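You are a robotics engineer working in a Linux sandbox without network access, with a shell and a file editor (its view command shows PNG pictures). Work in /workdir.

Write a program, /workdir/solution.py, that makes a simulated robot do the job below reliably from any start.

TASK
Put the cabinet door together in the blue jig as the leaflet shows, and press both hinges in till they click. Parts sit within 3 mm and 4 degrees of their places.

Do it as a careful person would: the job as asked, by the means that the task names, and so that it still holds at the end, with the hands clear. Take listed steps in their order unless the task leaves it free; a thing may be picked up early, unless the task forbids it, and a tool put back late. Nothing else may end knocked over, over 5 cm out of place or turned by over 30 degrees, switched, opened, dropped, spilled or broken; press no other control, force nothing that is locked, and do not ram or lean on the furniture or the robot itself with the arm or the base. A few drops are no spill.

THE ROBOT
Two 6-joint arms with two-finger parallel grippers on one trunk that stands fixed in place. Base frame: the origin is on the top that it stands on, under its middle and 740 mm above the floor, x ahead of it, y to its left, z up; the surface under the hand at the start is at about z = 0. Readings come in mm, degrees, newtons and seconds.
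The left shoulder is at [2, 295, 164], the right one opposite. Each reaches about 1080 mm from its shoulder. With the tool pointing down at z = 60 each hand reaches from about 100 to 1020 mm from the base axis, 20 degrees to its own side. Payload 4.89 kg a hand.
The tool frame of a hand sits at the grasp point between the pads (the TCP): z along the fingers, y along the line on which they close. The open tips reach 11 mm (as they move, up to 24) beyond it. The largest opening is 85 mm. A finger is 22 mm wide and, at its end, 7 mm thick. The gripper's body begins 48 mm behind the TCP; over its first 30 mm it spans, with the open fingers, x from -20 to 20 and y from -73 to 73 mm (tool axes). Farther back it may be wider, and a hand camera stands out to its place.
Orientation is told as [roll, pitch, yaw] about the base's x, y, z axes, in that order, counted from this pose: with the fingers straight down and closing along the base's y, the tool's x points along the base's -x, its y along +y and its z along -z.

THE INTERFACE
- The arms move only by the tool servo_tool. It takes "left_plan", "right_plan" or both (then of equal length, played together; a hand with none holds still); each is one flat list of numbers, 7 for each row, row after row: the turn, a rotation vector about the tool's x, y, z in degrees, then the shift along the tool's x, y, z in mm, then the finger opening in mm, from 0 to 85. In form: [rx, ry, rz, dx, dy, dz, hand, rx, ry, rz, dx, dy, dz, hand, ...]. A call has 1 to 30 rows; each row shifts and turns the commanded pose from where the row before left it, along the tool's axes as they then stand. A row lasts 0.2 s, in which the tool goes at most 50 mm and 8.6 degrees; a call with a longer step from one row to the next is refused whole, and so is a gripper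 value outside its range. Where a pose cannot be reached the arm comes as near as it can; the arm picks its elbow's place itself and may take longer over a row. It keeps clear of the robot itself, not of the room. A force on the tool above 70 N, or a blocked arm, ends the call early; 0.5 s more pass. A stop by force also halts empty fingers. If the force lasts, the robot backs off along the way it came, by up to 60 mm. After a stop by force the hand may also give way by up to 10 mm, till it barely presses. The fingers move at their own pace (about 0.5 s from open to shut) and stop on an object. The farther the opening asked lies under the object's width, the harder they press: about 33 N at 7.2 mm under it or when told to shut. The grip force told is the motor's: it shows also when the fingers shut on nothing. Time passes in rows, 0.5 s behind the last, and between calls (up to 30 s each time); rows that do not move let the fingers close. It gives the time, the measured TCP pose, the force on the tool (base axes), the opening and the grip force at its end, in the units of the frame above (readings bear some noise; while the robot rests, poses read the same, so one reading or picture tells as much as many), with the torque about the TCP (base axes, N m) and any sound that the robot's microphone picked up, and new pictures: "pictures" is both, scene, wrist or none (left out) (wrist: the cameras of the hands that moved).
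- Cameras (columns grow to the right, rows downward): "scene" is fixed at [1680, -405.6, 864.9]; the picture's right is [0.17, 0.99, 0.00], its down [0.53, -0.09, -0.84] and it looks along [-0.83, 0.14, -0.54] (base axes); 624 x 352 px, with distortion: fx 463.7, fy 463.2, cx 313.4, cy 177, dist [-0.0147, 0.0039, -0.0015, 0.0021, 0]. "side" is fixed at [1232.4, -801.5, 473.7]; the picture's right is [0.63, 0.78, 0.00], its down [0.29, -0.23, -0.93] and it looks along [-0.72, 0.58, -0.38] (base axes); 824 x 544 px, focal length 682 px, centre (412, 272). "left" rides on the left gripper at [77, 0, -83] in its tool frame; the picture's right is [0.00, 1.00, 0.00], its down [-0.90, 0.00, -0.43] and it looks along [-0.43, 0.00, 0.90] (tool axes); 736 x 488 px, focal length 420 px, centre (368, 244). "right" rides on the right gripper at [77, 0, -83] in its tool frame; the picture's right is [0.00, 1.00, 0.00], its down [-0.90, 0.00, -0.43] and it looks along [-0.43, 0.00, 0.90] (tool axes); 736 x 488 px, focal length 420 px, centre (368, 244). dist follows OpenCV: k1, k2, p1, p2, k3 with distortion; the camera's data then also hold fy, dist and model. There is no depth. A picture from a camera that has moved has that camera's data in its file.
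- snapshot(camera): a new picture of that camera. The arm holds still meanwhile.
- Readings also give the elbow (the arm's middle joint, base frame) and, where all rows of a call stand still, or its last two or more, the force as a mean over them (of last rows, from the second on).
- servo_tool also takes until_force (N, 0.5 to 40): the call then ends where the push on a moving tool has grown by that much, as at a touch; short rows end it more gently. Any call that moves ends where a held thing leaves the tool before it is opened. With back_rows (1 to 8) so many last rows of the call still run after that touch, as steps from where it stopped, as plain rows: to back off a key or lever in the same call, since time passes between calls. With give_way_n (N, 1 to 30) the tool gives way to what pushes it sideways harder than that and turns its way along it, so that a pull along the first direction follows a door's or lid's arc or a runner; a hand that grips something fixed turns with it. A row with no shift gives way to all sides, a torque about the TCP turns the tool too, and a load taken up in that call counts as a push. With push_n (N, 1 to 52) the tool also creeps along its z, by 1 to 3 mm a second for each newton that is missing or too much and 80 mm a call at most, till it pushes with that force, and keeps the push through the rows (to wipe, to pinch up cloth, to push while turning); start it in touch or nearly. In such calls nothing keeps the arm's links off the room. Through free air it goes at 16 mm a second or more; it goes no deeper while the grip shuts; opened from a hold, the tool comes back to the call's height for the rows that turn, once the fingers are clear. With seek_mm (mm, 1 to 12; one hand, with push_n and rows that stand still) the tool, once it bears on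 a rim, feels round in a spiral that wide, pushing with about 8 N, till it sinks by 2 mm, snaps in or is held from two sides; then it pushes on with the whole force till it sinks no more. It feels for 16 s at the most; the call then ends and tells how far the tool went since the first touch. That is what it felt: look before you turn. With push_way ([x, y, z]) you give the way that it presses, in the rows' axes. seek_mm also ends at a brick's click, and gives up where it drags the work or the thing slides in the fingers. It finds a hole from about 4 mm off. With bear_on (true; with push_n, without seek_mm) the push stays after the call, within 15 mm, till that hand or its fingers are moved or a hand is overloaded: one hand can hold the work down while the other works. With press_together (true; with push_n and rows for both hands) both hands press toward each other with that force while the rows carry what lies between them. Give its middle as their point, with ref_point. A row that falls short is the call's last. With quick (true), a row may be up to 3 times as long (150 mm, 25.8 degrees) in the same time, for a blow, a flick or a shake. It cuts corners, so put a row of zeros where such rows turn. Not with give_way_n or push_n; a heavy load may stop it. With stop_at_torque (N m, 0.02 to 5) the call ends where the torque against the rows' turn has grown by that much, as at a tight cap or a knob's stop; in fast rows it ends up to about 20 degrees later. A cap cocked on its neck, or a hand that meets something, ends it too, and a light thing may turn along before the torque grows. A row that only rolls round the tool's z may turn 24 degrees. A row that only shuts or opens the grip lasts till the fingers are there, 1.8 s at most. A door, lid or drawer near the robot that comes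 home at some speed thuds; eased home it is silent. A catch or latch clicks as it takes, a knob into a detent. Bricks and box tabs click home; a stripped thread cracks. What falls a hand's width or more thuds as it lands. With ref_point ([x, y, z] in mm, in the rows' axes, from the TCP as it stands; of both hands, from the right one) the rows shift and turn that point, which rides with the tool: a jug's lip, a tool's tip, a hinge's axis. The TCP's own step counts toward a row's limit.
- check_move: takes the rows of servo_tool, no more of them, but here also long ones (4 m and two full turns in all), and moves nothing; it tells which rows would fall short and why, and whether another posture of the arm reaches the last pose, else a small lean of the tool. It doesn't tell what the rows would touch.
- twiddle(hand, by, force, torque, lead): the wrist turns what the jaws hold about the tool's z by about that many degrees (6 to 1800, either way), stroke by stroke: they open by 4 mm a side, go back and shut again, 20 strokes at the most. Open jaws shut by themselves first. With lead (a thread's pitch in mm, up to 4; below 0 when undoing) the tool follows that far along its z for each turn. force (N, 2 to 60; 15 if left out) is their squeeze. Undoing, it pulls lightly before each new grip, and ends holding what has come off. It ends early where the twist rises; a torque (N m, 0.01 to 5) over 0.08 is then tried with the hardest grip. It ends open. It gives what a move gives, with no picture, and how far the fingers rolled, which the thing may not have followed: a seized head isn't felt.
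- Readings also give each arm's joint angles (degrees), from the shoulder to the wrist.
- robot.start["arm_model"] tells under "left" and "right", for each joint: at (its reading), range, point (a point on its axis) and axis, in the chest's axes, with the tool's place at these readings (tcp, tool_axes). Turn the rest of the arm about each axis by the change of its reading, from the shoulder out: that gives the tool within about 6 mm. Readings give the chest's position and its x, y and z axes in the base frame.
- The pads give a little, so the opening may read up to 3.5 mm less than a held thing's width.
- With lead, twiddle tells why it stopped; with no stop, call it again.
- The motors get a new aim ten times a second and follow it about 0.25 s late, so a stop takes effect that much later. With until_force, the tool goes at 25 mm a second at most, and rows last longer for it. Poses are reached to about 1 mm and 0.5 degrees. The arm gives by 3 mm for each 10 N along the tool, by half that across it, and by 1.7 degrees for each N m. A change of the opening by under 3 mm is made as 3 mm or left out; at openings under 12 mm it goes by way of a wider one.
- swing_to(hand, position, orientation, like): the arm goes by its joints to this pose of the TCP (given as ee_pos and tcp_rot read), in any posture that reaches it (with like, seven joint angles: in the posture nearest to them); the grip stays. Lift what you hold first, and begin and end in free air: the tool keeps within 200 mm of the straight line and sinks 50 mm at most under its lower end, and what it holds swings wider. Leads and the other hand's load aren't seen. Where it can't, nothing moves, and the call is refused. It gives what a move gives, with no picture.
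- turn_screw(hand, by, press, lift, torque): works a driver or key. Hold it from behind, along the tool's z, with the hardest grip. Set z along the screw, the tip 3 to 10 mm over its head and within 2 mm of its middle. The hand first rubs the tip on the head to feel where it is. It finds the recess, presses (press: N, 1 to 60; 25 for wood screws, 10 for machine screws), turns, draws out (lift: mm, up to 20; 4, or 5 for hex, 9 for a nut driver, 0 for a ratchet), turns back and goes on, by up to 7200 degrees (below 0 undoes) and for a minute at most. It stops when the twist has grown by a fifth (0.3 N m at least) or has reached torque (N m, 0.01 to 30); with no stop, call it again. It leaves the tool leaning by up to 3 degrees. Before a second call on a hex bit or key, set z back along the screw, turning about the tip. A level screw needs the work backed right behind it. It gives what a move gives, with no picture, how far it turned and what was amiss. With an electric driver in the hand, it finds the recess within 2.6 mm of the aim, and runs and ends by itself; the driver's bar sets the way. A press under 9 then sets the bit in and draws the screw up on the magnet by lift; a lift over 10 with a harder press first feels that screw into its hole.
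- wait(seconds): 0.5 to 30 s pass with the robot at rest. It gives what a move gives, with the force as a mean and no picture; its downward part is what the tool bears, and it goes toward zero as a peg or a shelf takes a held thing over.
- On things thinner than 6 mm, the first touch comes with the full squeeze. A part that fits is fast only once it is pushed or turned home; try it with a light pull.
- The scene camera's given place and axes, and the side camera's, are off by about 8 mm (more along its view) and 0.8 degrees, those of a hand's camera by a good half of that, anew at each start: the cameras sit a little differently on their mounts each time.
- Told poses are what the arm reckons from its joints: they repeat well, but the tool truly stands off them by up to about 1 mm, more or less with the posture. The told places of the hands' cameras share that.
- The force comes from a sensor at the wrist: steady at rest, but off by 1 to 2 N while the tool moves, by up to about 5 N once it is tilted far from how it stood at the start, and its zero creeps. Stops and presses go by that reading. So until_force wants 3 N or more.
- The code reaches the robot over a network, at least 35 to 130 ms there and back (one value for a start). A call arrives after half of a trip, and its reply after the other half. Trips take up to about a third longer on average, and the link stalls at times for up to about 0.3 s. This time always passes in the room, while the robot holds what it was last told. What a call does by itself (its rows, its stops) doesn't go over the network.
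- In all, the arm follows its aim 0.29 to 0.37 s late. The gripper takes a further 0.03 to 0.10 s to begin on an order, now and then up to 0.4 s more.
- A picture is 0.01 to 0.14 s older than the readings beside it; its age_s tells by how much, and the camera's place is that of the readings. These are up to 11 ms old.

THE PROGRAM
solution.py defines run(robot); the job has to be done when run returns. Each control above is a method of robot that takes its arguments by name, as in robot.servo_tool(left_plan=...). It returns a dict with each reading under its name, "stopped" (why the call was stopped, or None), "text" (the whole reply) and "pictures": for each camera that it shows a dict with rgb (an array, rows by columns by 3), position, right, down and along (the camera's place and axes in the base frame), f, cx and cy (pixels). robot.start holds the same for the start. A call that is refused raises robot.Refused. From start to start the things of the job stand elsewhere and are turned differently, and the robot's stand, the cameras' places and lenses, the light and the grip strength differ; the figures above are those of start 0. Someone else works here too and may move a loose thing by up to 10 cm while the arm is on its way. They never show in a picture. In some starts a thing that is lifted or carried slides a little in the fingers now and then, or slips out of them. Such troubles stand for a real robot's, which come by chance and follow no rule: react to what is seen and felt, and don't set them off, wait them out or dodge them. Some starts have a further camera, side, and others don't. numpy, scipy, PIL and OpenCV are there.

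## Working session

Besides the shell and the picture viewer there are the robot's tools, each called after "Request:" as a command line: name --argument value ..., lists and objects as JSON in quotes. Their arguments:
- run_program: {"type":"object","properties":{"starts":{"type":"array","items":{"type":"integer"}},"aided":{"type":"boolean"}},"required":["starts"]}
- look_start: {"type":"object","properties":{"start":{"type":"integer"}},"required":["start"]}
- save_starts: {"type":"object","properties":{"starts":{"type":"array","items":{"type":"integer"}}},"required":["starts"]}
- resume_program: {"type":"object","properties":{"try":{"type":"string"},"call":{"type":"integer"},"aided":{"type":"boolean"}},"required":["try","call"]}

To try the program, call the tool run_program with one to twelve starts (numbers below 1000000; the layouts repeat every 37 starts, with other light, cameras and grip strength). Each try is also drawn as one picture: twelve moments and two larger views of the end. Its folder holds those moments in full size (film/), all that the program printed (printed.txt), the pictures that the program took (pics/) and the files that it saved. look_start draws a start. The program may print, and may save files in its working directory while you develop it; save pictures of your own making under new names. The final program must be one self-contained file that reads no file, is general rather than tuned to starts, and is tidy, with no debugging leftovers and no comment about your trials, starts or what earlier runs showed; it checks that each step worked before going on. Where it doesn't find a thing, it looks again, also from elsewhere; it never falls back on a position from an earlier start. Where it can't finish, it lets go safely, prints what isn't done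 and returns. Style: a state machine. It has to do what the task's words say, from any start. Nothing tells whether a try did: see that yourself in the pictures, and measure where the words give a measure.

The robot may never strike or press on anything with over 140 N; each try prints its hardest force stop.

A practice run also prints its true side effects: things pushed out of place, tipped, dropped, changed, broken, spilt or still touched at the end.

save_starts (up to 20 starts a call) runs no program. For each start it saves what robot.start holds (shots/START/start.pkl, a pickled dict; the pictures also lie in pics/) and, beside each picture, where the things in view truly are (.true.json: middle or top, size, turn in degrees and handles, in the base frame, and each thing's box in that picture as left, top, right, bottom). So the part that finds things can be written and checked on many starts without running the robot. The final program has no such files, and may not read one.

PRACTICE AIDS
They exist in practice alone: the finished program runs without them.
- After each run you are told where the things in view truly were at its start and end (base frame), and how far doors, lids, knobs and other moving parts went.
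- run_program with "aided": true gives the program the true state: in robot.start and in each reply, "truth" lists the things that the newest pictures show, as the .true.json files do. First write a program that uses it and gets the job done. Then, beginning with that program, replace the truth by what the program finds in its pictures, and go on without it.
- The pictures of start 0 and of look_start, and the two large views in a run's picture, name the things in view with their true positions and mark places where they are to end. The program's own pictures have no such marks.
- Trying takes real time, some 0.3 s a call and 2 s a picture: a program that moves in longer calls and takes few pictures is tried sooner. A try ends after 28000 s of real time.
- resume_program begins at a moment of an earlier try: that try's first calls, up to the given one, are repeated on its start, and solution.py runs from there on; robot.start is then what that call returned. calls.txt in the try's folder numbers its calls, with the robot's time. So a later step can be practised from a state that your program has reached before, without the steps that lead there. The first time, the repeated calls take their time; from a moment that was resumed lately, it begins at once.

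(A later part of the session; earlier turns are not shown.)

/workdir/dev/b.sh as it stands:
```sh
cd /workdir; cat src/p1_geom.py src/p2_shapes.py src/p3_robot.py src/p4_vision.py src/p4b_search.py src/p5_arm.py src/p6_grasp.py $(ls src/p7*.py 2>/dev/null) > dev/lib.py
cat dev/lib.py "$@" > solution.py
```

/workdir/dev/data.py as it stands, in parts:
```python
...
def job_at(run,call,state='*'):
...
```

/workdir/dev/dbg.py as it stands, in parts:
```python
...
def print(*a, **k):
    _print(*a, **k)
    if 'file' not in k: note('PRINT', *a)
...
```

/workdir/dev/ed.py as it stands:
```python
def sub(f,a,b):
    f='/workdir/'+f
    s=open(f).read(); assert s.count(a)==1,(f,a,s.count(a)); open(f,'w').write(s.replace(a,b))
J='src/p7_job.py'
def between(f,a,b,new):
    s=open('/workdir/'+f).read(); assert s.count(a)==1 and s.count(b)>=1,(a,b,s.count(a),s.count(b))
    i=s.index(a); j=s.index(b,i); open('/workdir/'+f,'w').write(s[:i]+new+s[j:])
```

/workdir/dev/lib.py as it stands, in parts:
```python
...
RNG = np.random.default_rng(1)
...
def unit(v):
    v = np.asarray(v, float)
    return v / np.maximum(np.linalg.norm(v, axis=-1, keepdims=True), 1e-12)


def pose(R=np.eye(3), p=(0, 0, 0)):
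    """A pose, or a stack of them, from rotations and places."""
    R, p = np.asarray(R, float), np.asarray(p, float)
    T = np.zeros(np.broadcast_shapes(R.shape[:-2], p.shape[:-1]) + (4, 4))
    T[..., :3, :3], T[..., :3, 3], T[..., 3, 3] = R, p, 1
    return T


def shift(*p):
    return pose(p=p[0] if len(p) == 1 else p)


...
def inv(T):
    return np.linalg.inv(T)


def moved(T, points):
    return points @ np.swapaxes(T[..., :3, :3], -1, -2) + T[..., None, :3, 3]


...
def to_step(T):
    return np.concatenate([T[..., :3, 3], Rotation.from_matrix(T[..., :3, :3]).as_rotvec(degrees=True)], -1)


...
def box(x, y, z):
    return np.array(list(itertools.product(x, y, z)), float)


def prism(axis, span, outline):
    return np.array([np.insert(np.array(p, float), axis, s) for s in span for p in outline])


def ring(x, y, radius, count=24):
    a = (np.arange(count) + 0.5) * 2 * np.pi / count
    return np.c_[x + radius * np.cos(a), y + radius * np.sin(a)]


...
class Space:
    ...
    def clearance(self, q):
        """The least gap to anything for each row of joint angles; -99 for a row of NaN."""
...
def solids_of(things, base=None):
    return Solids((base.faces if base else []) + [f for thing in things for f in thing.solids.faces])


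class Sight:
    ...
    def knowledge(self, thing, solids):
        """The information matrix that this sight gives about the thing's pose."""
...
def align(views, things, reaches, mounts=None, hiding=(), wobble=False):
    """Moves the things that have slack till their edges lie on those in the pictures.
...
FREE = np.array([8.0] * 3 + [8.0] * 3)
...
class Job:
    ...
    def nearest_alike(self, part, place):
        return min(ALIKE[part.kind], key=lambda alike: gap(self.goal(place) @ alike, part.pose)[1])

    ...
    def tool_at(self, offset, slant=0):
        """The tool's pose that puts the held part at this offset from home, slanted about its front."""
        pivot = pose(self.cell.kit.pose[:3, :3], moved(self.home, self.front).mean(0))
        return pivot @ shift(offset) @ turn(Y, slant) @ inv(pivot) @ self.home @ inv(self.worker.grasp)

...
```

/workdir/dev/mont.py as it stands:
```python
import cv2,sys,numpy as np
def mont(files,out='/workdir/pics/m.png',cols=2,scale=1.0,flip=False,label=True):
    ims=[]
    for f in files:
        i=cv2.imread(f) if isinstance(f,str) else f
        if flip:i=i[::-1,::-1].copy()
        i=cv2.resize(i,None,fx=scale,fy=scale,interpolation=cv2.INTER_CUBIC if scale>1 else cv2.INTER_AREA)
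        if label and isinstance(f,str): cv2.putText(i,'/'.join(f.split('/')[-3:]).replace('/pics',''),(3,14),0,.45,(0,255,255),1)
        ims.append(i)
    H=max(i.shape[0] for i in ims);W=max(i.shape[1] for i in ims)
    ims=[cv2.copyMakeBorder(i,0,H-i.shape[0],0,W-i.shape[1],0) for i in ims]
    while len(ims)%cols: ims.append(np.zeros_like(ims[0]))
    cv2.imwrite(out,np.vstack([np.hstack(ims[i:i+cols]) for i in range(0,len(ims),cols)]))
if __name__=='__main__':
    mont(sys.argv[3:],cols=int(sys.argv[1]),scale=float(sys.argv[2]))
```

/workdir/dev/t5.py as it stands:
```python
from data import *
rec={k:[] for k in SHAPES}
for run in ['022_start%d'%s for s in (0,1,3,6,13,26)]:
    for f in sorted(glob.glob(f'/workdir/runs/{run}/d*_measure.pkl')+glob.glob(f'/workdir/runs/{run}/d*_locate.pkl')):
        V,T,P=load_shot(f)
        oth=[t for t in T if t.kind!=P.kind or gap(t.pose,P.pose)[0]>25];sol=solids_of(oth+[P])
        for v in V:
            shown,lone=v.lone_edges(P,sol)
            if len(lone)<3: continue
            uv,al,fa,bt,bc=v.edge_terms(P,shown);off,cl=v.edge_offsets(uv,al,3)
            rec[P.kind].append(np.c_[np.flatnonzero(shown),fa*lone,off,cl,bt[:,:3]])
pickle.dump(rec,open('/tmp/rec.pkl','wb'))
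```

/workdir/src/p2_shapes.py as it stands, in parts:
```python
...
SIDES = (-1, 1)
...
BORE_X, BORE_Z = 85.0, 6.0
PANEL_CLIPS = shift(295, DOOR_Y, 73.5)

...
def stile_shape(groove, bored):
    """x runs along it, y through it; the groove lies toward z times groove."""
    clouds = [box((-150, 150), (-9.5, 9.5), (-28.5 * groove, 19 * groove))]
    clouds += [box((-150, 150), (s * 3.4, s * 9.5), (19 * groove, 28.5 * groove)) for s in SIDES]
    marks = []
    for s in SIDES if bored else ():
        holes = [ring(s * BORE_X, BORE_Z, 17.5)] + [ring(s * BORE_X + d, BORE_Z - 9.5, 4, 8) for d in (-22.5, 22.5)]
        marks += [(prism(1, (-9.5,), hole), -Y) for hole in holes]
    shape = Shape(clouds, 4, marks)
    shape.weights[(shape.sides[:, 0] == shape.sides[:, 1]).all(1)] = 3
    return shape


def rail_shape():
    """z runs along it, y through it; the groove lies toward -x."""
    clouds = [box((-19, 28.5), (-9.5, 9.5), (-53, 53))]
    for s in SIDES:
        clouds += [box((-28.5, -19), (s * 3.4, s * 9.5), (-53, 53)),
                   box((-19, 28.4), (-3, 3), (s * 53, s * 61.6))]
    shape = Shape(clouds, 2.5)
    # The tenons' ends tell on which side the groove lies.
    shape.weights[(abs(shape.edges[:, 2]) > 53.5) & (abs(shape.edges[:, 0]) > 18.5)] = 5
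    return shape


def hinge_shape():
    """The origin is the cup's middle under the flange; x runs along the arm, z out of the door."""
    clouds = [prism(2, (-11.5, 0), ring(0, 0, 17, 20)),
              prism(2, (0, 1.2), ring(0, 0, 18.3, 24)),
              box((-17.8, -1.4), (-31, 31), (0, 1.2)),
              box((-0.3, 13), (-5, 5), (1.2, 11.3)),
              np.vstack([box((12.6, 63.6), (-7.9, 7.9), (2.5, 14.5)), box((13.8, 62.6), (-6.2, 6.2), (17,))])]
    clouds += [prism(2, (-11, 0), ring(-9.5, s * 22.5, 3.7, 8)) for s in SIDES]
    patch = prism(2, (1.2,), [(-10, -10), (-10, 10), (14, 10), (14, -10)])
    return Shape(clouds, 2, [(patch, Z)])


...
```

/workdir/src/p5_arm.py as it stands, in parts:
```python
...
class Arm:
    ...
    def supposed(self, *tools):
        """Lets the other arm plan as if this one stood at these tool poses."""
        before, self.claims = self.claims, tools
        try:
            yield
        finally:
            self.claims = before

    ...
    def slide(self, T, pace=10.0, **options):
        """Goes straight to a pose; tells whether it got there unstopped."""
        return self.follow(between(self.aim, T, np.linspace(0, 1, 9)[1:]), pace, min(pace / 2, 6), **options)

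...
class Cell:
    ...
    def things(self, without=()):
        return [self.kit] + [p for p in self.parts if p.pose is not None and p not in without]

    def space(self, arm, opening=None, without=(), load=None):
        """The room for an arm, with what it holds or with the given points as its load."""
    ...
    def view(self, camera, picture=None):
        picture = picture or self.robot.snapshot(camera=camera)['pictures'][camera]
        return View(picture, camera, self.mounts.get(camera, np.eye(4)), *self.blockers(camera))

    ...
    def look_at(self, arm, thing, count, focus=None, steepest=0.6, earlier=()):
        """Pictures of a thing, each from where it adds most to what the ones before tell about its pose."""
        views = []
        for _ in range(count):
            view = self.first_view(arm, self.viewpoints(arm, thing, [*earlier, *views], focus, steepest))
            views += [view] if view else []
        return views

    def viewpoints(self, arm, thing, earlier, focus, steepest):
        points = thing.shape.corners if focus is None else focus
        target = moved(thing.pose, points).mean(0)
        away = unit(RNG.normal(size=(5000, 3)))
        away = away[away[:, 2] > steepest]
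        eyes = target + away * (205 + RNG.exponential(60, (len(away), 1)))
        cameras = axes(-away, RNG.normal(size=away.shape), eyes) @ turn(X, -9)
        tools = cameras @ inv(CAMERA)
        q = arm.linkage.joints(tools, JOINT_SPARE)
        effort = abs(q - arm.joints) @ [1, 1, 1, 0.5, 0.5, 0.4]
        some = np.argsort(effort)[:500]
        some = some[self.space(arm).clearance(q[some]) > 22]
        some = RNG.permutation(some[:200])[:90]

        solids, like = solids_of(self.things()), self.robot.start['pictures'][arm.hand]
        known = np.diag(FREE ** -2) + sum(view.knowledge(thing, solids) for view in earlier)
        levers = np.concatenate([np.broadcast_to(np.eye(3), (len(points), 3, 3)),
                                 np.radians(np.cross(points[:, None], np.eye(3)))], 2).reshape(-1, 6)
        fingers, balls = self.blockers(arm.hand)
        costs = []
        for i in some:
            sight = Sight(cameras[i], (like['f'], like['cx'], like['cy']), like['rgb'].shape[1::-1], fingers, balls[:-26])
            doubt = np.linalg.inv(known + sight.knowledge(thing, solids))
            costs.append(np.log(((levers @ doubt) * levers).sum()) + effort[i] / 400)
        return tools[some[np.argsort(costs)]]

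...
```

```bash
cd /workdir/dev; python - <<'E'
from ed import *
F='src/p2_shapes.py'
sub(F,"""    clouds += [box((-150, 150), (s * 3.4, s * 9.5), (19 * groove, 28.5 * groove)) for s in SIDES]
""","""    clouds += [prism(0, (-150, 150), LIP * (s, groove)) for s in SIDES]
""")
sub(F,"""    shape.weights[(shape.sides[:, 0] == shape.sides[:, 1]).all(1)] = 3
""","""    # The bores and the groove's rim tell which way round it lies.
    rim = (abs(shape.edges[:, 1]) < 3.5) & (shape.edges[:, 2] * groove > 27)
    shape.weights[rim | (shape.sides[:, 0] == shape.sides[:, 1]).all(1)] = 3
""")
sub(F,"""        clouds += [box((-28.5, -19), (s * 3.4, s * 9.5), (-53, 53)),
                   box((-19, 28.4), (-3, 3), (s * 53, s * 61.6))]""","""        clouds += [prism(2, (-53, 53), LIP[:, ::-1] * (-1, s)), box((-18.5, 28.3), (-2.8, 2.8), (s * 53, s * 61.7))]""")
sub(F,"(abs(shape.edges[:, 0]) > 18.5)","(abs(shape.edges[:, 0]) > 18.2)")
sub(F,"PANEL_CLIPS =","LIP = np.array([(3.3, 19), (9.5, 19), (9.5, 28.6), (3.2, 28.1)])       # the section of a groove's wall\nPANEL_CLIPS =")
sub(F,"prism(2, (-11.5, 0), ring(0, 0, 17, 20)),","np.vstack([prism(2, (-11.6,), ring(0, 0, 16.5, 20)), prism(2, (0,), ring(0, 0, 17, 20))]),")
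sub(F,"np.vstack([box((12.6, 63.6), (-7.9, 7.9), (2.5, 14.5)), box((13.8, 62.6), (-6.2, 6.2), (17,))])]","np.vstack([box((12.8, 63.6), (-7, 7), (2.8,)), box((12.8, 64.1), (-8, 8), (14.7,)),\n                         box((13.9, 62.5), (-6.1, 6.1), (17,))])]")
sub(F,"[(-10, -10), (-10, 10), (14, 10), (14, -10)]","[(-11, -10.5), (-11, 10.5), (14, 10.5), (14, -10.5)]")
sub(F,"box((-0.3, 13), (-5, 5), (1.2, 11.3))","box((-0.4, 13), (-4.8, 4.8), (1.2, 11.3))")
sub('dev/t5.py',"        for v in V:","        P.slack=np.ones(6);align(V,[P],[2,2,2],hiding=oth);sol=solids_of(oth+[P])\n        for v in V:")
E
sh b.sh dev/dbg.py; python t5.py; python t6.py 'plain stile' rail hinge
```

```text
plain stile
   ['_', 9.5, 28.6]       34.1% clear 0.98 rate 0.96 -> 0.97 [0.   0.11 0.12]
   ['_', 3.2, 28.1]       32.6% clear 0.99 rate 0.91 -> 0.93 [ 0.    0.02 -0.23]
   ['_', 9.5, -28.5]      12.5% clear 1.00 rate 0.99 -> 0.99 [-0.    0.03  0.02]
   ['_', 3.3, 19.0]       11.7% clear 0.93 rate 0.88 -> 0.89 [ 0.    0.01 -0.16]
   [150.0, 9.5, '_']       6.4% clear 0.92 rate 0.86 -> 0.87 [0.02 0.1  0.  ]
rail
   [28.5, 9.5, '_']       20.7% clear 0.94 rate 0.92 -> 0.92 [ 0.04 -0.02  0.  ]
   [-28.6, 9.5, '_']      17.4% clear 0.97 rate 0.93 -> 0.93 [-0.11 -0.06 -0.  ]
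   ['_', 9.5, 53.0]       17.0% clear 0.97 rate 0.93 -> 0.94 [0.   0.05 0.05]
   ['_', 2.8, 61.7]       15.8% clear 0.97 rate 0.77 -> 0.82 [ 0.   -0.44  0.23]
   [-28.1, 3.2, '_']       9.4% clear 1.00 rate 0.95 -> 0.95 [ 0.15 -0.09  0.  ]
   ['_', 2.8, 53.0]        5.3% clear 0.98 rate 0.92 -> 0.92 [-0.    0.12 -0.03]
   [28.5, '_', 53.0]       2.8% clear 0.93 rate 0.83 -> 0.84 [-0.01  0.    0.06]
   [28.3, 2.8, '_']        2.4% clear 0.96 rate 0.90 -> 0.90 [-0.07  0.18  0.  ]
   [-18.5, 2.8, '_']       1.8% clear 0.97 rate 0.92 -> 0.91 [ 0.11  0.14 -0.  ]
   ['_', 3.2, 53.0]        1.3% clear 0.98 rate 0.90 -> 0.89 [-0.    0.04  0.01]
   ['_', 3.3, 53.0]        0.9% clear 0.97 rate 0.89 -> 0.90 [ 0.   -0.07  0.03]
hinge
   ['_', 6.1, 17.0]       13.5% clear 0.94 rate 0.90 -> 0.90 [-0.   -0.04 -0.05]
   ['_', 8.0, 14.7]        9.2% clear 0.95 rate 0.86 -> 0.87 [-0.    0.05  0.11]
   ['_', 7.0, 2.8]         8.1% clear 0.94 rate 0.70 -> 0.78 [-0.   -0.4   0.13]
   [-17.8, '_', 1.2]       7.7% clear 0.96 rate 0.93 -> 0.93 [-0.05 -0.   -0.08]
   ['curve', -12.0, 0.0]   5.6% clear 0.94 rate 0.82 -> 0.82 [-0.01 -0.18 -0.17]
   ['_', 10.5, 1.2]        4.6% clear 1.00 rate 0.97 -> 0.97 [-0.    0.08 -0.01]
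   ['_', 31.0, 1.2]        3.7% clear 0.97 rate 0.88 -> 0.89 [ 0.   -0.03 -0.17]
   ['_', 4.8, 11.3]        3.6% clear 0.85 rate 0.77 -> 0.77 [-0.   -0.19 -0.09]
   ['curve', 1.0, 0.0]     2.9% clear 0.99 rate 0.88 -> 0.92 [-0.07  0.2  -0.17]
   [-11.0, '_', 1.2]       2.8% clear 1.00 rate 0.97 -> 0.98 [-0.15 -0.    0.08]
   [64.1, '_', 14.7]       2.5% clear 0.94 rate 0.80 -> 0.79 [ 0.11  0.   -0.05]
   ['curve', 0.0, 0.0]     2.3% clear 0.98 rate 0.79 -> 0.79 [0.01 0.03 0.09]
   [62.5, '_', 17.0]       2.0% clear 0.97 rate 0.83 -> 0.88 [-0.19 -0.   -0.2 ]
   [-1.4, '_', 1.2]        1.9% clear 1.00 rate 0.88 -> 0.89 [0.16 0.   0.04]
   [63.6, '_', 2.8]        1.7% clear 0.91 rate 0.52 -> 0.64 [ 0.14 -0.    0.63]
   [-0.4, 4.8, '_']        1.6% clear 0.96 rate 0.62 -> 0.68 [-0.24  0.26  0.  ]
   ['_', 4.8, 1.2]         1.5% clear 0.95 rate 0.69 -> 0.76 [0.   0.46 0.42]
   [13.9, '_', 17.0]       1.5% clear 0.99 rate 0.92 -> 0.93 [0.11 0.   0.04]
   [-0.4, '_', 11.3]       1.4% clear 0.94 rate 0.77 -> 0.78 [ 0.28 -0.    0.02]
   [-1.4, '_', 0.0]        1.4% clear 1.00 rate 0.85 -> 0.84 [-0.   -0.    0.01]
   ['_', 31.0, 0.0]        1.3% clear 1.00 rate 0.76 -> 0.82 [-0.   -0.1   0.17]
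   [-6.1, 23.9, '_']       1.1% clear 0.84 rate 0.41 -> 0.45 [ 0.27 -0.04 -0.  ]
   [-8.1, 25.9, '_']       1.1% clear 0.88 rate 0.57 -> 0.60 [ 0.17 -0.11  0.  ]
   ['_', 16.3, -11.6]      1.0% clear 0.89 rate 0.80 -> 0.81 [-0.   -0.2  -0.21]
```

```bash
cd /workdir/dev; python - <<'E'
from ed import *
F='src/p2_shapes.py'
sub(F,""", box((-18.5, 28.3), (-2.8, 2.8), (s * 53, s * 61.7))]""",""",
                   prism(0, (-18.4, 28.3), [(-3, s * 53), (3, s * 53), (2.3, s * 61.9), (-2.3, s * 61.9)])]""")
sub(F,"(9.5, 28.6), (3.2, 28.1)]","(9.5, 28.6), (3.2, 27.9)]")
sub(F,"box((12.8, 63.6), (-7, 7), (2.8,))","box((12.8, 63.8), (-6.5, 6.5), (3.2,))")
E
sh b.sh dev/dbg.py; python t5.py; python t6.py 'plain stile' rail hinge | head -28
```

```text
plain stile
   ['_', 9.5, 28.6]       34.1% clear 0.98 rate 0.96 -> 0.97 [0.   0.11 0.08]
   ['_', 3.2, 27.9]       32.6% clear 0.99 rate 0.92 -> 0.92 [ 0.    0.02 -0.12]
   ['_', 9.5, -28.5]      12.5% clear 1.00 rate 0.99 -> 0.99 [-0.    0.04  0.02]
   ['_', 3.3, 19.0]       11.7% clear 0.93 rate 0.88 -> 0.89 [ 0.    0.01 -0.22]
   [150.0, 9.5, '_']       6.4% clear 0.92 rate 0.86 -> 0.87 [ 0.02  0.1  -0.  ]
rail
   [28.5, 9.5, '_']       20.5% clear 0.94 rate 0.92 -> 0.92 [ 0.05 -0.02 -0.  ]
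   [-28.6, 9.5, '_']      17.1% clear 0.97 rate 0.93 -> 0.93 [-0.07 -0.03  0.  ]
   ['_', 9.5, 53.0]       16.8% clear 0.97 rate 0.94 -> 0.94 [-0.    0.08  0.02]
   ['_', 2.3, 61.9]       15.0% clear 0.97 rate 0.90 -> 0.90 [-0.  -0.2  0.1]
   [-27.9, 3.2, '_']       9.3% clear 1.00 rate 0.96 -> 0.95 [ 0.04 -0.08  0.  ]
   ['_', 3.0, 53.0]        5.7% clear 0.97 rate 0.91 -> 0.91 [ 0.    0.01 -0.02]
   [28.5, '_', 53.0]       2.7% clear 0.93 rate 0.84 -> 0.84 [-0.01 -0.    0.06]
   ['_', 3.2, 53.0]        1.3% clear 0.98 rate 0.90 -> 0.90 [-0.    0.03 -0.01]
   ['_', 3.3, 53.0]        0.9% clear 0.98 rate 0.89 -> 0.89 [ 0.   -0.07  0.01]
   [28.3, 2.4, '_']        0.9% clear 0.96 rate 0.79 -> 0.86 [-0.19  0.36  0.03]
   [28.3, 2.6, '_']        0.8% clear 0.95 rate 0.83 -> 0.90 [-0.03  0.39  0.03]
hinge
   ['_', 6.1, 17.0]       13.5% clear 0.94 rate 0.90 -> 0.90 [-0.   -0.04  0.02]
   ['_', 8.0, 14.7]        9.2% clear 0.95 rate 0.86 -> 0.87 [-0.    0.06  0.19]
   ['_', 6.5, 3.2]         8.3% clear 0.95 rate 0.79 -> 0.79 [ 0.   -0.04 -0.15]
   [-17.8, '_', 1.2]       7.7% clear 0.96 rate 0.94 -> 0.94 [-0.04  0.   -0.08]
   ['curve', -12.0, 0.0]   5.5% clear 0.94 rate 0.82 -> 0.83 [ 0.   -0.18 -0.13]
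   ['_', 10.5, 1.2]        4.5% clear 1.00 rate 0.97 -> 0.97 [0.   0.07 0.01]
   ['_', 31.0, 1.2]        3.7% clear 0.97 rate 0.88 -> 0.88 [ 0.   -0.02 -0.14]
   ['_', 4.8, 11.3]        3.6% clear 0.85 rate 0.77 -> 0.76 [-0.   -0.19 -0.05]
   ['curve', 1.0, 0.0]     3.0% clear 0.99 rate 0.89 -> 0.92 [-0.05  0.2  -0.15]
```

```bash
cd /workdir/dev; ls ../runs/022_start13/s*line_up.pkl ../runs/022_start3/s*line_up.pkl | tr '\n' ' '; cat fake.py | head -60; cat dry.py
```

```text
../runs/022_start13/s071_line_up.pkl ../runs/022_start13/s106_line_up.pkl ../runs/022_start13/s171_line_up.pkl ../runs/022_start13/s216_line_up.pkl ../runs/022_start13/s272_line_up.pkl ../runs/022_start13/s344_line_up.pkl ../runs/022_start13/s382_line_up.pkl ../runs/022_start13/s440_line_up.pkl ../runs/022_start3/s040_line_up.pkl ../runs/022_start3/s102_line_up.pkl ../runs/022_start3/s147_line_up.pkl ../runs/022_start3/s192_line_up.pkl ../runs/022_start3/s238_line_up.pkl ../runs/022_start3/s321_line_up.pkl ../runs/022_start3/s365_line_up.pkl ../runs/022_start3/s438_line_up.pkl import sys,pickle,time;sys.path.insert(0,'/workdir')
import numpy as np
np.set_printoptions(precision=2,suppress=True,linewidth=170)
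from lay import things
def truthT(t,S):
    return S.shift(t['centre'])@S.turn(S.Z,t['yaw'])
class Fake:
    """kinematic stand-in for the robot: no pictures"""
    class Refused(Exception):pass
    def __init__(s,n,S):
        s.S=S;s.start=pickle.load(open(f'/workdir/shots/{n}/start.pkl','rb'));s.r=dict(s.start,stopped=None);s.L={h:S.Linkage(h,s.start) for h in S.HANDS}
        s.T={h:S.pose(S.Rotation.from_euler('xyz',s.r[h+'_tcp_rot'],degrees=True).as_matrix(),s.r[h+'_ee_pos'])@S.DOWN for h in S.HANDS}
    def servo_tool(s,**kw):
        S=s.S;s.r=dict(s.r)
        for h in S.HANDS:
            if h+'_plan' in kw:
                rows=np.reshape(kw[h+'_plan'],(-1,7));assert len(rows)<=30
                for r in rows:
                    assert np.linalg.norm(r[:3])<8.6 and np.linalg.norm(r[3:6])<50,r
                    s.T[h]=s.T[h]@S.from_step(np.r_[r[3:6],r[:3]])
                s.r['time_s']+=len(rows)*.2+.6;s.r[h+'_opening']=rows[-1,6]
                s.r[h+'_ee_pos']=s.T[h][:3,3];s.r[h+'_tcp_rot']=S.Rotation.from_matrix((s.T[h]@S.DOWN)[:3,:3]).as_euler('xyz',degrees=True)
                s.r[h+'_joint angles']=np.insert(s.L[h].joints(s.T[h])[0],2,0)
        return s.r
    def snapshot(s,camera):
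        p=dict(s.start['pictures'][camera])
        if camera in s.T:
            C=s.T[camera]@s.S.CAMERA;p.update(position=C[:3,3],right=C[:3,0],down=C[:3,1],along=C[:3,2])
        return {'pictures':{camera:p}}
"""dry run of the whole job on the kinematic fake: dry.py start..."""
from data import *
import fake
def layout(s):
    fs=sorted(glob.glob(f'/workdir/runs/*_start{s}/s*_choose.pkl'),key=lambda f:(-int(f.split('/')[3][:3]),f))
    fs=[f for f in fs if not any(i is not None for i in pickle.load(open(f,'rb'))['fitted'])]
    if fs:
        d=pickle.load(open(fs[0],'rb'));return [Thing('kit',d['kit'])]+[Thing(*p) for p in d['parts']]
    V,kit,_,_=calibrated(s)
    return [kit]+[Thing(*p) for p in pickle.load(open('/workdir/dev/parts.pkl','rb'))[s]]
def dry(s,things,verbose=False):
    j=job_from(s%37 if s%37<27 else 0,things);c=j.cell;j.in_doubt=False
    S.CALLS=[0];S.dump=lambda *a:0;log=[]
    def note(*a):
        if a[0]=='plan': log.append(f'{j.part.kind}:{a[1][0]}:{a[2]}:{a[3]:.1f}')
        if a[0] in('again',): log.append(str(a))
        if verbose: print(*a)
    S.note=note
    st=c.robot.servo_tool
    def servo(**kw):
        r=st(**kw)
        for h in HANDS:
            if h+'_plan' in kw and kw[h+'_plan'][-1]==0: r[h+'_opening']=(j.grip.width-.5) if c.arms[h].held is None else c.arms[h].width
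        return r
    c.robot.servo_tool=servo
    j.is_there=lambda *a:True
    j.fit_door=lambda *a:None
    j.review_door=lambda *a:None
    def locate():
        assert len(c.look_at(j.worker,j.part,2))==2 or log.append('FEWVIEWS') or 1
        return j.plan
    j.locate=locate
    def measure(count,focus=None,ahead=()):
        with j.worker.supposed(j.worker.tool,*ahead):
            if not c.look_at(j.watcher,j.part,count,focus,0.1): log.append('NOVIEW')
    j.measure=measure
    def release():
        j.part.support=1;j.part.pose=j.home;j.worker.grasp=inv(j.worker.tool)@j.home
        return Job.release(j)
    j.release=release
    def press():
        c.clicks=5;return Job.press(j)
    j.press=press
    def survey():
        if log: raise KeyError
        return j.choose
    j.survey=survey
    t=time.time()
    try: j.run()
    except KeyError: log.append('GAVE UP')
    print(s,'%.0fs cpu, %.0fs robot'%(time.time()-t,c.readings['time_s']),' '.join(log),flush=True)
if __name__=='__main__':
    for s in map(int,sys.argv[1:]): dry(s,layout(s))
```

```bash
cd /workdir/dev; cat > t7.py <<'E'
from data import *
def pred(j,views):
    th=j.part;pts=j.front;sol=solids_of(j.cell.things())
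    known=np.diag(FREE**-2)+sum(v.knowledge(th,sol) for v in views)
    lev=np.concatenate([np.broadcast_to(np.eye(3),(len(pts),3,3)),np.radians(np.cross(pts[:,None],np.eye(3)))],2).reshape(-1,6)
    return np.sqrt(((lev@np.linalg.inv(known))*lev).sum(1).reshape(-1,3).mean(0))
for run,call in [('022_start13',n) for n in (71,171,216,272,344,382,440)]+[('022_start3',40),('022_start3',321)]:
    j=job_at(run,call,'line_up');c=j.cell;arm=j.worker;pl=j.place;j.alike=j.nearest_alike(j.part,pl);t=time.time();t0=c.readings['time_s']
    stations=[j.tool_at(o) for o in (*pl.gates,np.zeros(3))];ahead=[*stations[1:],stations[-1]@shift(0,0,-60)]
    with arm.supposed(arm.tool,*ahead): V=c.look_at(j.watcher,j.part,1,j.front,.1,[])
    s1=pred(j,V);arm.slide(stations[1]);V=[c.view('left')]
    with arm.supposed(arm.tool,*ahead): V+=c.look_at(j.watcher,j.part,1,j.front,.1,V)
    print('%-12s'%j.part.kind,s1,pred(j,V),[moved(inv(c.kit.pose),v.pose[None,:3,3])[0].round() for v in V],'%.1fs %.0fs'%(time.time()-t,c.readings['time_s']-t0))
E
python t7.py; python - <<'E'
from ed import *
F='src/p5_arm.py'
sub(F,"""        target = moved(thing.pose, points).mean(0)
        away = unit(RNG.normal(size=(5000, 3)))
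        away = away[away[:, 2] > steepest]
        eyes = target + away * (205 + RNG.exponential(60, (len(away), 1)))
""","""        away = unit(RNG.normal(size=(5000, 3)))
        away = away[away[:, 2] > steepest]
        targets = RNG.dirichlet(np.full(len(points), 1.5 / len(points)), len(away)) @ moved(thing.pose, points)
        eyes = targets + away * (205 + RNG.exponential(60, (len(away), 1)))
""")
sub(F,"""        some = np.argsort(effort)[:500]
        some = some[self.space(arm).clearance(q[some]) > 22]
        some = RNG.permutation(some[:200])[:90]
""","""        some = np.argsort(effort)[:900]
        some = some[self.space(arm).clearance(q[some]) > 22]
        some = RNG.permutation(some[:400])[:150]
""")
sub(F,"effort[i] / 400)","effort[i] / 700)")
E
sh b.sh dev/dbg.py; python t7.py
```

```text
plain stile  [0.29 0.95 0.53] [0.25 0.44 0.42] [array([ 161., -128.,  254.]), array([180., -10., 356.])] 1.4s 10s
rail         [1.08 0.5  0.89] [0.71 0.6  0.25] [array([245.,  -8., 304.]), array([ 215., -105.,  234.])] 1.7s 16s
rail         [0.82 1.15 0.41] [0.55 0.44 0.31] [array([ 22., -96., 264.]), array([ 89.,  13., 257.])] 0.6s 17s
panel        [0.37 0.79 0.5 ] [0.27 0.4  0.37] [array([ 163., -122.,  290.]), array([ 39., -79., 392.])] 0.8s 11s
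bored stile  [0.32 0.72 0.47] [0.24 0.41 0.42] [array([  10., -158.,  345.]), array([ -8., -55., 415.])] 0.9s 9s
hinge        [0.69 1.35 1.21] [0.39 0.59 0.55] [array([ 246., -156.,  276.]), array([256.,  -3., 354.])] 1.6s 12s
hinge        [0.99 1.62 0.99] [0.37 0.52 0.41] [array([ 103., -123.,  313.]), array([ 82.,  62., 334.])] 1.0s 13s
plain stile  [0.29 1.36 0.58] [0.23 0.39 0.47] [array([ 164., -163.,  213.]), array([170.,  11., 267.])] 1.1s 11s
bored stile  [0.28 0.86 0.54] [0.22 0.46 0.45] [array([  78., -178.,  358.]), array([ 27., -77., 402.])] 1.0s 9s
plain stile  [0.56 0.8  0.57] [0.27 0.4  0.37] [array([ 210., -110.,  261.]), array([211.,  91., 312.])] 1.5s 10s
rail         [1.07 0.95 0.65] [0.98 0.63 0.38] [array([ 274., -123.,  234.]), array([325.,  16., 215.])] 1.3s 12s
rail         [0.56 1.13 0.43] [0.58 0.51 0.33] [array([  -3., -160.,  229.]), array([119., -59., 263.])] 1.1s 21s
panel        [0.57 0.54 0.66] [0.27 0.44 0.33] [array([200., -88., 327.]), array([  65., -138.,  284.])] 1.4s 14s
bored stile  [0.27 0.79 0.55] [0.23 0.43 0.33] [array([ 101., -159.,  358.]), array([161., 169., 370.])] 2.3s 11s
hinge        [0.53 1.48 1.3 ] [0.38 0.51 0.47] [array([ 243., -154.,  250.]), array([218., -31., 380.])] 2.3s 16s
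hinge        [0.57 1.3  1.02] [0.33 0.42 0.42] [array([  68., -135.,  258.]), array([ 69.,  60., 343.])] 1.7s 14s
plain stile  [0.68 0.83 0.74] [0.26 0.51 0.36] [array([ 228., -106.,  274.]), array([  54., -177.,  255.])] 1.8s 9s
bored stile  [0.25 0.69 0.57] [0.22 0.4  0.35] [array([ 129., -133.,  361.]), array([196., -49., 276.])] 1.5s 11s
```

```bash
cd /workdir/dev; ls ../runs/022_start13 | grep jpg | head -12 | tr '\n' ' '; ls ../runs/022_start3 | grep jpg | tr '\n' ' '; grep -v "hardest\|^lead\|^there" ../runs/022_start3/printed.txt | grep -A22 "choose bored" | cut -c1-150; tail -12 ../runs/022_start3/printed.txt | cut -c1-150
```

```text
d01_survey.jpg d02_locate.jpg d03_survey.jpg d04_locate.jpg d05_measure.jpg d06_measure.jpg d07_measure.jpg d08_measure.jpg d09_released.jpg d10_locate.jpg d11_measure.jpg d12_measure.jpg d01_survey.jpg d02_locate.jpg d03_measure.jpg d04_measure.jpg d05_released.jpg d06_locate.jpg d07_measure.jpg d08_measure.jpg d09_released.jpg d10_locate.jpg d11_measure.jpg d12_measure.jpg d13_released.jpg d14_locate.jpg d15_measure.jpg d16_measure.jpg d17_released.jpg d18_locate.jpg d19_there.jpg d20_measure.jpg d21_measure.jpg d22_released.jpg d23_locate.jpg d24_there.jpg d25_measure.jpg d26_measure.jpg d27_released.jpg d28_locate.jpg d29_measure.jpg d30_measure.jpg d31_released.jpg d32_locate.jpg d33_locate.jpg d34_measure.jpg d35_measure.jpg d36_released.jpg d37_check.jpg choose bored stile [0.] [  0.   40.  215.5]
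STATE locate 598.40 301
   bored stile [   0.2 -124.6   39.7] x [ 1. -0. -0.] up [-0.   -0.01  1.  ] sup 0.89 514 cover 0.98
STATE plan 613.00 307
plan right line_up 4.92 43.00 [-0.    0.   12.29] [ 0.  0. -1.] [-1.  0. -0.] [  0.    39.75 215.5   -0.    -0.    -0.2 ]
STATE take 613.00 307
gripped 18.60 [-0.3 -0.4  0.1] [-0.17  0.25 -0.43  0.26  0.18 -0.27]
STATE carry 639.20 318
STATE line_up 646.50 321
measured [-0.    0.16  1.13 -0.84 -0.02  0.2 ] sup 0.94 438 kit 0.98 [0.77 0.92 0.88 0.91]
gate [-0.57 -2.08 12.91 -0.34  0.1  -0.08]
measured [-0.1  -0.24  0.12 -0.01  0.07  0.1 ] sup 0.95 707 kit 0.97 [0.89 0.94 0.92 1.  ]
gate [-0.06 -1.11 13.53 -0.35  0.16 -0.03]
STATE insert 666.20 333
steered [-0.7  -0.33 12.93 -0.35  0.16 -0.03]
STATE release 677.40 344
released [ 0.03  0.01  0.2  -0.32  0.05  0.04] 0.98
STATE choose 687.90 349
choose hinge [-2.49 -1.85 -2.63 -3.22] [ 85.   30.5 221.5]
STATE locate 687.90 349
   hinge [ 235.  -109.5   25.7] x [0. 1. 0.] up [0. 0. 1.] sup 0.75 542 cover 0.87
STATE plan 700.20 353
plan right line_up 2.85 39.80 [27.    0.   37.39] [ 0.  0. -1.] [1. 0. 0.] [ 85.05  30.42 221.68  69.01 -69.05  69.34]
   # 488 ['hardest press of base, trunk or arm so far: 41 N'] {'hardest press of base, trunk or arm so far': '41 N'}
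   # 489 ['hardest press of base, trunk or arm so far: 41 N'] {'hardest press of base, trunk or arm so far': '41 N'}
there hinge 0.82 515.78 1.00 [-0.02  0.14 -0.03 -0.02 -0.3  -0.19]
there hinge 0.64 527.25 1.00 [ 0.27  1.52  0.45  1.26  0.34 -1.38]
   panel [ -1.5  40.1 132.9] x [ 1. -0. -0.] up [-0. -0.  1.] sup 0.00 0 cover 0
   plain stile [ 0.1 39.4 52.3] x [ 1. -0.  0.] up [ 0. -0.  1.] sup 0.85 238 cover 0
   bored stile [ -3.4  39.3 215.8] x [ 1. -0.  0.] up [0. 0. 1.] sup 0.90 483 cover 0
   rail [120.7  39.2 134.7] x [ 1. -0. -0.] up [-0. -0.  1.] sup 0.80 260 cover 0
   rail [-122.1   40.1  133.6] x [-1.   -0.   -0.01] up [-0.01  0.01  1.  ] sup 0.78 179 cover 0
   hinge [ 83.5  29.8 220.8] x [ 0. -0.  1.] up [ 1.  0. -0.] sup 0.64 528 cover 0
   hinge [-88.4  29.4 221.5] x [-0. -0.  1.] up [ 1. -0. -0.] sup 0.82 515 cover 0
   # 491 ['hardest press of base, trunk or arm so far: 41 N'] {'hardest press of base, trunk or arm so far': '41 N'}
```

```bash
cd /workdir/dev; grep -v "'hardest press of base, trunk or arm so far: 41 N'\] {'hardest press of base, trunk or arm so far': '41 N'}" ../runs/022_start3/printed.txt | awk '/STATE line_up.* 365/{f=1} f' | cut -c1-170 | head -90; python - <<'E'
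from data import *
for f in sorted(glob.glob('/workdir/runs/022_start3/s*.pkl'))[-22:]:
    d=pickle.load(open(f,'rb'));print(f[-22:],[to_step(inv(d['kit'])@T)[:3] for k,T in d['parts'] if k=='bored stile'])
E
```

```text
STATE line_up 728.60 365
weak 0.76
measured [ 0.56  0.18  0.71  0.06 -0.46  0.11] sup 0.76 257 kit 0.85 [0.87 0.84 0.88 0.   0.97]
gate [  0.66 -16.04  -0.06   0.12   0.07  -0.3 ]
weak 0.78
measured [ 0.17  0.37 -0.3  -0.33  0.18 -0.  ] sup 0.78 448 kit 0.84 [0.91 0.   0.83 0.   0.96]
gate [  0.38 -16.26   0.05  -0.11   0.04  -0.29]
STATE insert 754.90 376
steered [ -0.34 -15.34  -0.05  -0.11   0.04  -0.19]
lead [ -0.69 -14.28  -0.15  -0.11   0.04  -0.19] [-0.42 -0.85  0.4 ] [-0.05 -0.02 -0.05] -0.02
lead [  0.03 -13.08  -0.54  -0.11   0.05  -0.29] [-0.42 -0.85  0.8 ] [-0.11 -0.01 -0.05] -0.01
lead [ -0.26 -10.8   -0.63  -0.21   0.04  -0.19] [-0.92 -0.78  0.3 ] [-0.04 -0.02 -0.12] -0.02
lead [-0.53 -9.83 -0.64 -0.11  0.05 -0.29] [-0.42 -0.85  0.6 ] [-0.08 -0.03 -0.05] -0.03
lead [-0.12 -8.49  0.26 -0.11  0.05 -0.19] [-0.5  -0.78  0.2 ] [-0.04 -0.01 -0.04] -0.01
lead [-0.04 -6.08  0.16 -0.11  0.05 -0.29] [-0.28 -0.99  0.3 ] [-0.05 -0.01 -0.02] -0.01
lead [-0.69 -5.23 -0.04 -0.11  0.05 -0.19] [ 0.07 -0.5   0.3 ] [-0.04 -0.01  0.03] -0.01
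lead [-0.05 -4.03 -0.14 -0.11  0.04 -0.19] [-0.35 -0.92  0.5 ] [-0.07 -0.01 -0.04] -0.01
lead [ 0.1  -1.91 -0.44 -0.11  0.04 -0.19] [-0.78 -1.2   0.7 ] [-0.09 -0.01 -0.1 ] -0.01
lead [-0.09 -1.62 -0.43 -0.1   0.03 -0.29] [-0.07 -3.32  1.2 ] [-0.04 -0.01 -0.13] -0.01
STATE release 766.00 387
released [ 0.09 -2.67 -0.05  0.57 -0.   -0.3 ] 0.78
STATE choose 777.90 393
STATE press 777.90 393
squeeze 23.90 0.0 [-0.5  0.1  0.1] 0
squeeze 22.40 5.5 [-0.3 -0.4 -0.2] 0
   # 402 ['heard: snap', 'hardest press of base, trunk or arm so far: 41 N'] {'heard': 'snap', 'hardest press of base, trunk or arm so far': '41 N'}
squeeze 21.30 32.8 [-0.1  0.1  0.8] 1
squeeze 21.30 33.0 [-0.1 -0.2  0.4] 1
STATE choose 813.30 407
choose hinge [0.] [-85.   30.5 221.5]
STATE locate 813.30 407
   hinge [381.4 -26.   27.3] x [ 0.36 -0.89 -0.3 ] up [-0.3   0.    0.95] sup 0.79 567 cover 0.99
STATE plan 826.10 412
plan right lay_down 6.72 31.80 [31.69  0.   29.06] [ 0.26  0.   -0.97] [-0.97  0.   -0.26] [257.1  115.53  27.88   6.32  15.89 -43.09]
STATE take 826.10 412
there hinge 0.76 296.23 0.99 [-0.28  0.4   0.15 -0.14 -0.11  0.06]
there hinge 0.74 321.85 0.99 [-0.3   0.63  0.38 -0.16 -0.24  0.05]
gripped 16.00 [ 0.3 -1.  -0.3] [ 0.35 -0.54  0.48 -0.06 -0.04  0.23]
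STATE carry 848.20 419
STATE lay_down 851.30 420
   # 421 ['hardest press of base, trunk or arm so far: 41 N', "stopped in row 14 (right hand): the force on the tool changed by as much as was asked; the commanded pose n
laid [-0.08  0.39 -0.9   0.07  0.06 -0.29] stopped in row 14 (right hand): the force on the tool changed by as much as was asked; the commanded pose now lies on the row's
STATE choose 860.00 423
choose hinge [0.] [-85.   30.5 221.5]
STATE locate 860.00 423
   hinge [256.3 115.9  27.5] x [ 0.69 -0.66 -0.3 ] up [-0.3  -0.    0.96] sup 0.74 586 cover 0.94
STATE plan 868.70 427
plan right line_up 2.28 39.80 [39.19  0.   26.62] [-0.5   0.   -0.87] [-0.87  0.    0.5 ] [-86.34  30.47 221.45  69.26 -69.25  69.3 ]
STATE take 868.70 427
there hinge 0.76 248.96 1.00 [ 0.38  0.02  0.69  0.08 -0.03  0.17]
there hinge 0.79 256.33 1.00 [ 0.23  0.03  0.39  0.24  0.25 -0.01]
gripped 16.00 [-1.8  0.9  0.4] [-0.12  0.46  0.52 -0.06 -0.01  0.01]
STATE carry 893.80 435
STATE line_up 909.20 438
weak 0.80
measured [ 0.35  0.45 -0.12  1.44 -0.28 -0.95] sup 0.80 230 kit 0.97 [1.   0.88 0.   0.   0.89 1.  ]
gate [  0.11 -15.84  -0.28   0.25   0.22  -0.17]
weak 0.70
measured [0.15 0.15 0.66 0.79 0.08 0.17] sup 0.70 399 kit 0.97 [0.97 0.87 0.   0.   0.92 1.  ]
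gate [ -0.24 -16.    -0.61   0.08   0.05  -0.19]
STATE insert 936.30 450
steered [ -0.24 -16.    -0.61   0.08   0.05  -0.19]
lead [ -0.17 -14.09  -0.2    0.08   0.05  -0.19] [-0.07 -0.5   0.4 ] [-0.01 -0.03 -0.03] -0.03
lead [  0.18 -12.89  -0.5    0.08   0.05  -0.19] [ 0.35 -0.64 -0.2 ] [ 0.08 -0.    0.02] -0.02
lead [ -0.31 -11.97  -0.7    0.08   0.05  -0.19] [ 0.07 -0.21  0.1 ] [ 0.02 -0.01 -0.01] -0.01
lead [-0.31 -9.57 -0.    0.08  0.05 -0.19] [-0.07 -0.5   1.  ] [ 0.06 -0.    0.01] -0.00
lead [-0.31 -8.22  0.06  0.18  0.04 -0.19] [ 0.07 -0.35  0.1 ] [ 0.04 -0.01 -0.  ] -0.02
lead [ 0.02 -6.95 -0.2   0.08  0.1  -0.21] [-0.35 -1.06  0.8 ] [ 0.07 -0.   -0.02] 0.02
lead [ 0.12 -5.04 -0.1   0.08  0.05 -0.19] [ 0.07 -0.64  0.4 ] [ 0.11 -0.02 -0.04] -0.03
lead [-0.56 -3.84 -0.1   0.07 -0.01 -0.28] [ 1.2  -0.92  1.2 ] [ 0.02 -0.02 -0.01] -0.11
lead [-0.26 -3.27  0.04 -0.02  0.1  -0.11] [-0.36 -2.76 -0.  ] [0.02 0.02 0.08] 0.05
STATE release 945.40 459
released [ 0.21 -3.35 -0.2   0.53  0.19 -0.53] 0.76
STATE choose 959.70 465
STATE press 959.70 465
squeeze 23.90 0.0 [-0.1  0.3  0.2] 1
squeeze 22.40 6.5 [0.2 0.1 0.8] 1
   # 475 ['heard: snap', 'hardest press of base, trunk or arm so far: 41 N'] {'heard': 'snap', 'hardest press of base, trunk or arm so far': '41 N'}
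squeeze 21.30 32.6 [-0.1 -0.3  1.1] 2
squeeze 21.30 32.8 [ 0.  -0.5  1.1] 2
STATE choose 1000.20 480
STATE check 1000.20 480
there hinge 0.82 515.78 1.00 [-0.02  0.14 -0.03 -0.02 -0.3  -0.19]
there hinge 0.64 527.25 1.00 [ 0.27  1.52  0.45  1.26  0.34 -1.38]
   panel [ -1.5  40.1 132.9] x [ 1. -0. -0.] up [-0. -0.  1.] sup 0.00 0 cover 0
   plain stile [ 0.1 39.4 52.3] x [ 1. -0.  0.] up [ 0. -0.  1.] sup 0.85 238 cover 0
   bored stile [ -3.4  39.3 215.8] x [ 1. -0.  0.] up [0. 0. 1.] sup 0.90 483 cover 0
   rail [120.7  39.2 134.7] x [ 1. -0. -0.] up [-0. -0.  1.] sup 0.80 260 cover 0
   rail [-122.1   40.1  133.6] x [-1.   -0.   -0.01] up [-0.01  0.01  1.  ] sup 0.78 179 cover 0
   hinge [ 83.5  29.8 220.8] x [ 0. -0.  1.] up [ 1.  0. -0.] sup 0.64 528 cover 0
start3/s376_insert.pkl [array([ -1.2 ,  40.  , 215.53])]
tart3/s387_release.pkl [array([ -1.2 ,  40.  , 215.53])]
start3/s393_choose.pkl [array([ -1.34,  39.98, 215.43])]
_start3/s393_press.pkl [array([ -1.34,  39.98, 215.43])]
start3/s407_choose.pkl [array([ -1.34,  39.98, 215.43])]
start3/s407_locate.pkl [array([ -1.34,  39.98, 215.43])]
2_start3/s412_plan.pkl [array([ -1.34,  39.98, 215.43])]
2_start3/s412_take.pkl [array([ -1.34,  39.98, 215.43])]
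_start3/s419_carry.pkl [array([ -1.34,  39.98, 215.43])]
art3/s420_lay_down.pkl [array([ -1.34,  39.98, 215.43])]
start3/s423_choose.pkl [array([ -1.34,  39.98, 215.43])]
start3/s423_locate.pkl [array([ -1.34,  39.98, 215.43])]
2_start3/s427_plan.pkl [array([ -1.34,  39.98, 215.43])]
2_start3/s427_take.pkl [array([ -1.34,  39.98, 215.43])]
_start3/s435_carry.pkl [array([ -1.34,  39.98, 215.43])]
tart3/s438_line_up.pkl [array([ -1.34,  39.98, 215.43])]
start3/s450_insert.pkl [array([ -1.91,  39.85, 215.13])]
tart3/s459_release.pkl [array([ -1.91,  39.85, 215.13])]
start3/s465_choose.pkl [array([ -2.52,  39.84, 215.27])]
_start3/s465_press.pkl [array([ -2.52,  39.84, 215.27])]
_start3/s480_check.pkl [array([ -2.52,  39.84, 215.27])]
start3/s480_choose.pkl [array([ -2.52,  39.84, 215.27])]
```

```bash
cd /workdir; grep -l "left the tool" runs/*/printed.txt; for s in 23 26; do grep -v "hardest\|^lead\|^there" runs/022_start$s/printed.txt | grep -B7 -A14 "left the tool" | cut -c1-160; done; grep -c . runs/022_start26/calls.txt; sed -n 362,368p runs/022_start26/calls.txt | cut -c1-200
```

```text
runs/022_start13/printed.txt
runs/022_start23/printed.txt
runs/022_start26/printed.txt
STATE locate 916.50 424
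   hinge [410.  -99.6  24.5] x [-1.    0.03  0.  ] up [ 0. -0.  1.] sup 0.83 569 cover 0.91
STATE plan 931.80 430
plan right lay_down 7.52 39.80 [27.    0.   27.19] [ 0.  0. -1.] [-1.  0. -0.] [277.55 108.07  27.88  10.42  14.47 -71.01]
STATE take 931.80 430
gripped 16.00 [-0.1 -0.2  0.9] [ 0.12  0.05  0.76  0.09  0.2  -0.05]
STATE carry 962.90 439
   # 440 ['stopped in row 20 (right hand): the held thing left the tool; the commanded pose is now the measured one'] {}
carry: the hinge slipped in the right hand
STATE recover 967.40 440
STATE survey 972.40 442
kit [ 534.42 -186.6     0.05   -0.01   -0.06  134.91] 0.91 [array([ 0.44, -2.06,  0.93, -0.15, -0.08, -0.3 ]), array([ 0.17,  2.98, -8.6 , -0.17,  0.05,  0.09])
   panel [ -1.1  40.2 132.8] x [ 1.  0. -0.] up [-0. -0.  1.] sup 0.00 0 cover 0
   plain stile [-0.5 39.4 52.8] x [ 1. -0.  0.] up [0. 0. 1.] sup 0.80 655 cover 0
   bored stile [  0.5  39.6 215.8] x [ 1. -0. -0.] up [-0.  0.  1.] sup 0.90 1459 cover 0
   rail [121.9  39.3 135. ] x [ 1.   -0.01  0.  ] up [ 0. -0.  1.] sup 0.81 533 cover 0
   rail [-121.8   39.8  134.2] x [-1. -0. -0.] up [-0.  0.  1.] sup 0.65 666 cover 0
   hinge [ 85.5  28.8 221.4] x [-0.   -0.01  1.  ] up [ 1.   -0.   -0.01] sup 0.76 853 cover 0
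   hinge [299.9  60.8  28.3] x [-0.23 -0.93 -0.3 ] up [-0.3  -0.01  0.96] sup 0.90 1357 cover 0
STATE choose 1025.40 467
choose hinge [0.] [-85.   30.5 221.5]
STATE locate 1025.40 467
STATE locate 827.20 349
   rail [-220.    37.5   27.7] x [ 0.94 -0.34  0.  ] up [ 0.    0.99 -0.11] sup 0.75 772 cover 1.00
STATE plan 838.90 354
plan right line_up 2.52 81.00 [ 0.   16.87 19.74] [ 0.   -0.87 -0.5 ] [ 0.    0.5  -0.87] [-121.5    39.04  134.     -0.      0.    180.  ]
STATE take 838.90 354
gripped 56.80 [ 0.2 -0.6 -0.6] [-0.01 -0.59 -0.2  -0.16 -0.05 -0.25]
STATE carry 864.60 365
   # 366 ['stopped in row 5 (right hand): the held thing left the tool; the commanded pose is now the measured one'] {}
carry: the rail slipped in the right hand
STATE recover 866.60 366
STATE survey 871.80 368
kit [ 569.91 -221.75    0.53    0.03   -0.09  135.04] 0.84 [array([-2.2 , -4.02,  8.99, -0.26,  0.51, -0.15]), array([ 2.72, -2.34,  7.93, -0.29, -0.26,  0.04])
   panel [295.6  40.3  74. ] x [-1.  0. -0.] up [-0. -0.  1.] sup 0.92 952 cover 0
   plain stile [-0.5 39.8 53. ] x [ 1. -0.  0.] up [0.   0.01 1.  ] sup 0.93 1466 cover 0
   bored stile [   0.2 -124.6   41. ] x [ 1.  0. -0.] up [-0. -0.  1.] sup 0.94 1170 cover 0
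   rail [121.7  39.9 134.4] x [ 1. -0.  0.] up [0. 0. 1.] sup 0.84 1211 cover 0
   rail [-228.5   22.8   22.4] x [ 0.99 -0.15 -0.01] up [-0.01 -1.    0.  ] sup 0.92 1424 cover 0
   hinge [283.3 -25.9  25.4] x [ 0.63 -0.78  0.07] up [ 0.07 -0.06  1.  ] sup 0.83 1272 cover 0
   hinge [428.2 -88.3  18.6] x [ 0.24 -0.93 -0.28] up [-0.28 -0.38  0.88] sup 0.82 1218 cover 0
STATE choose 932.30 395
choose rail [0.] [-121.5   40.   134. ]
STATE locate 932.30 395
718
362 858.5 s servo_tool
363 860.3 s servo_tool
364 862.0 s servo_tool
365 864.6 s servo_tool
366 866.6 s servo_tool
367 868.4 s servo_tool
368 871.8 s servo_tool
```

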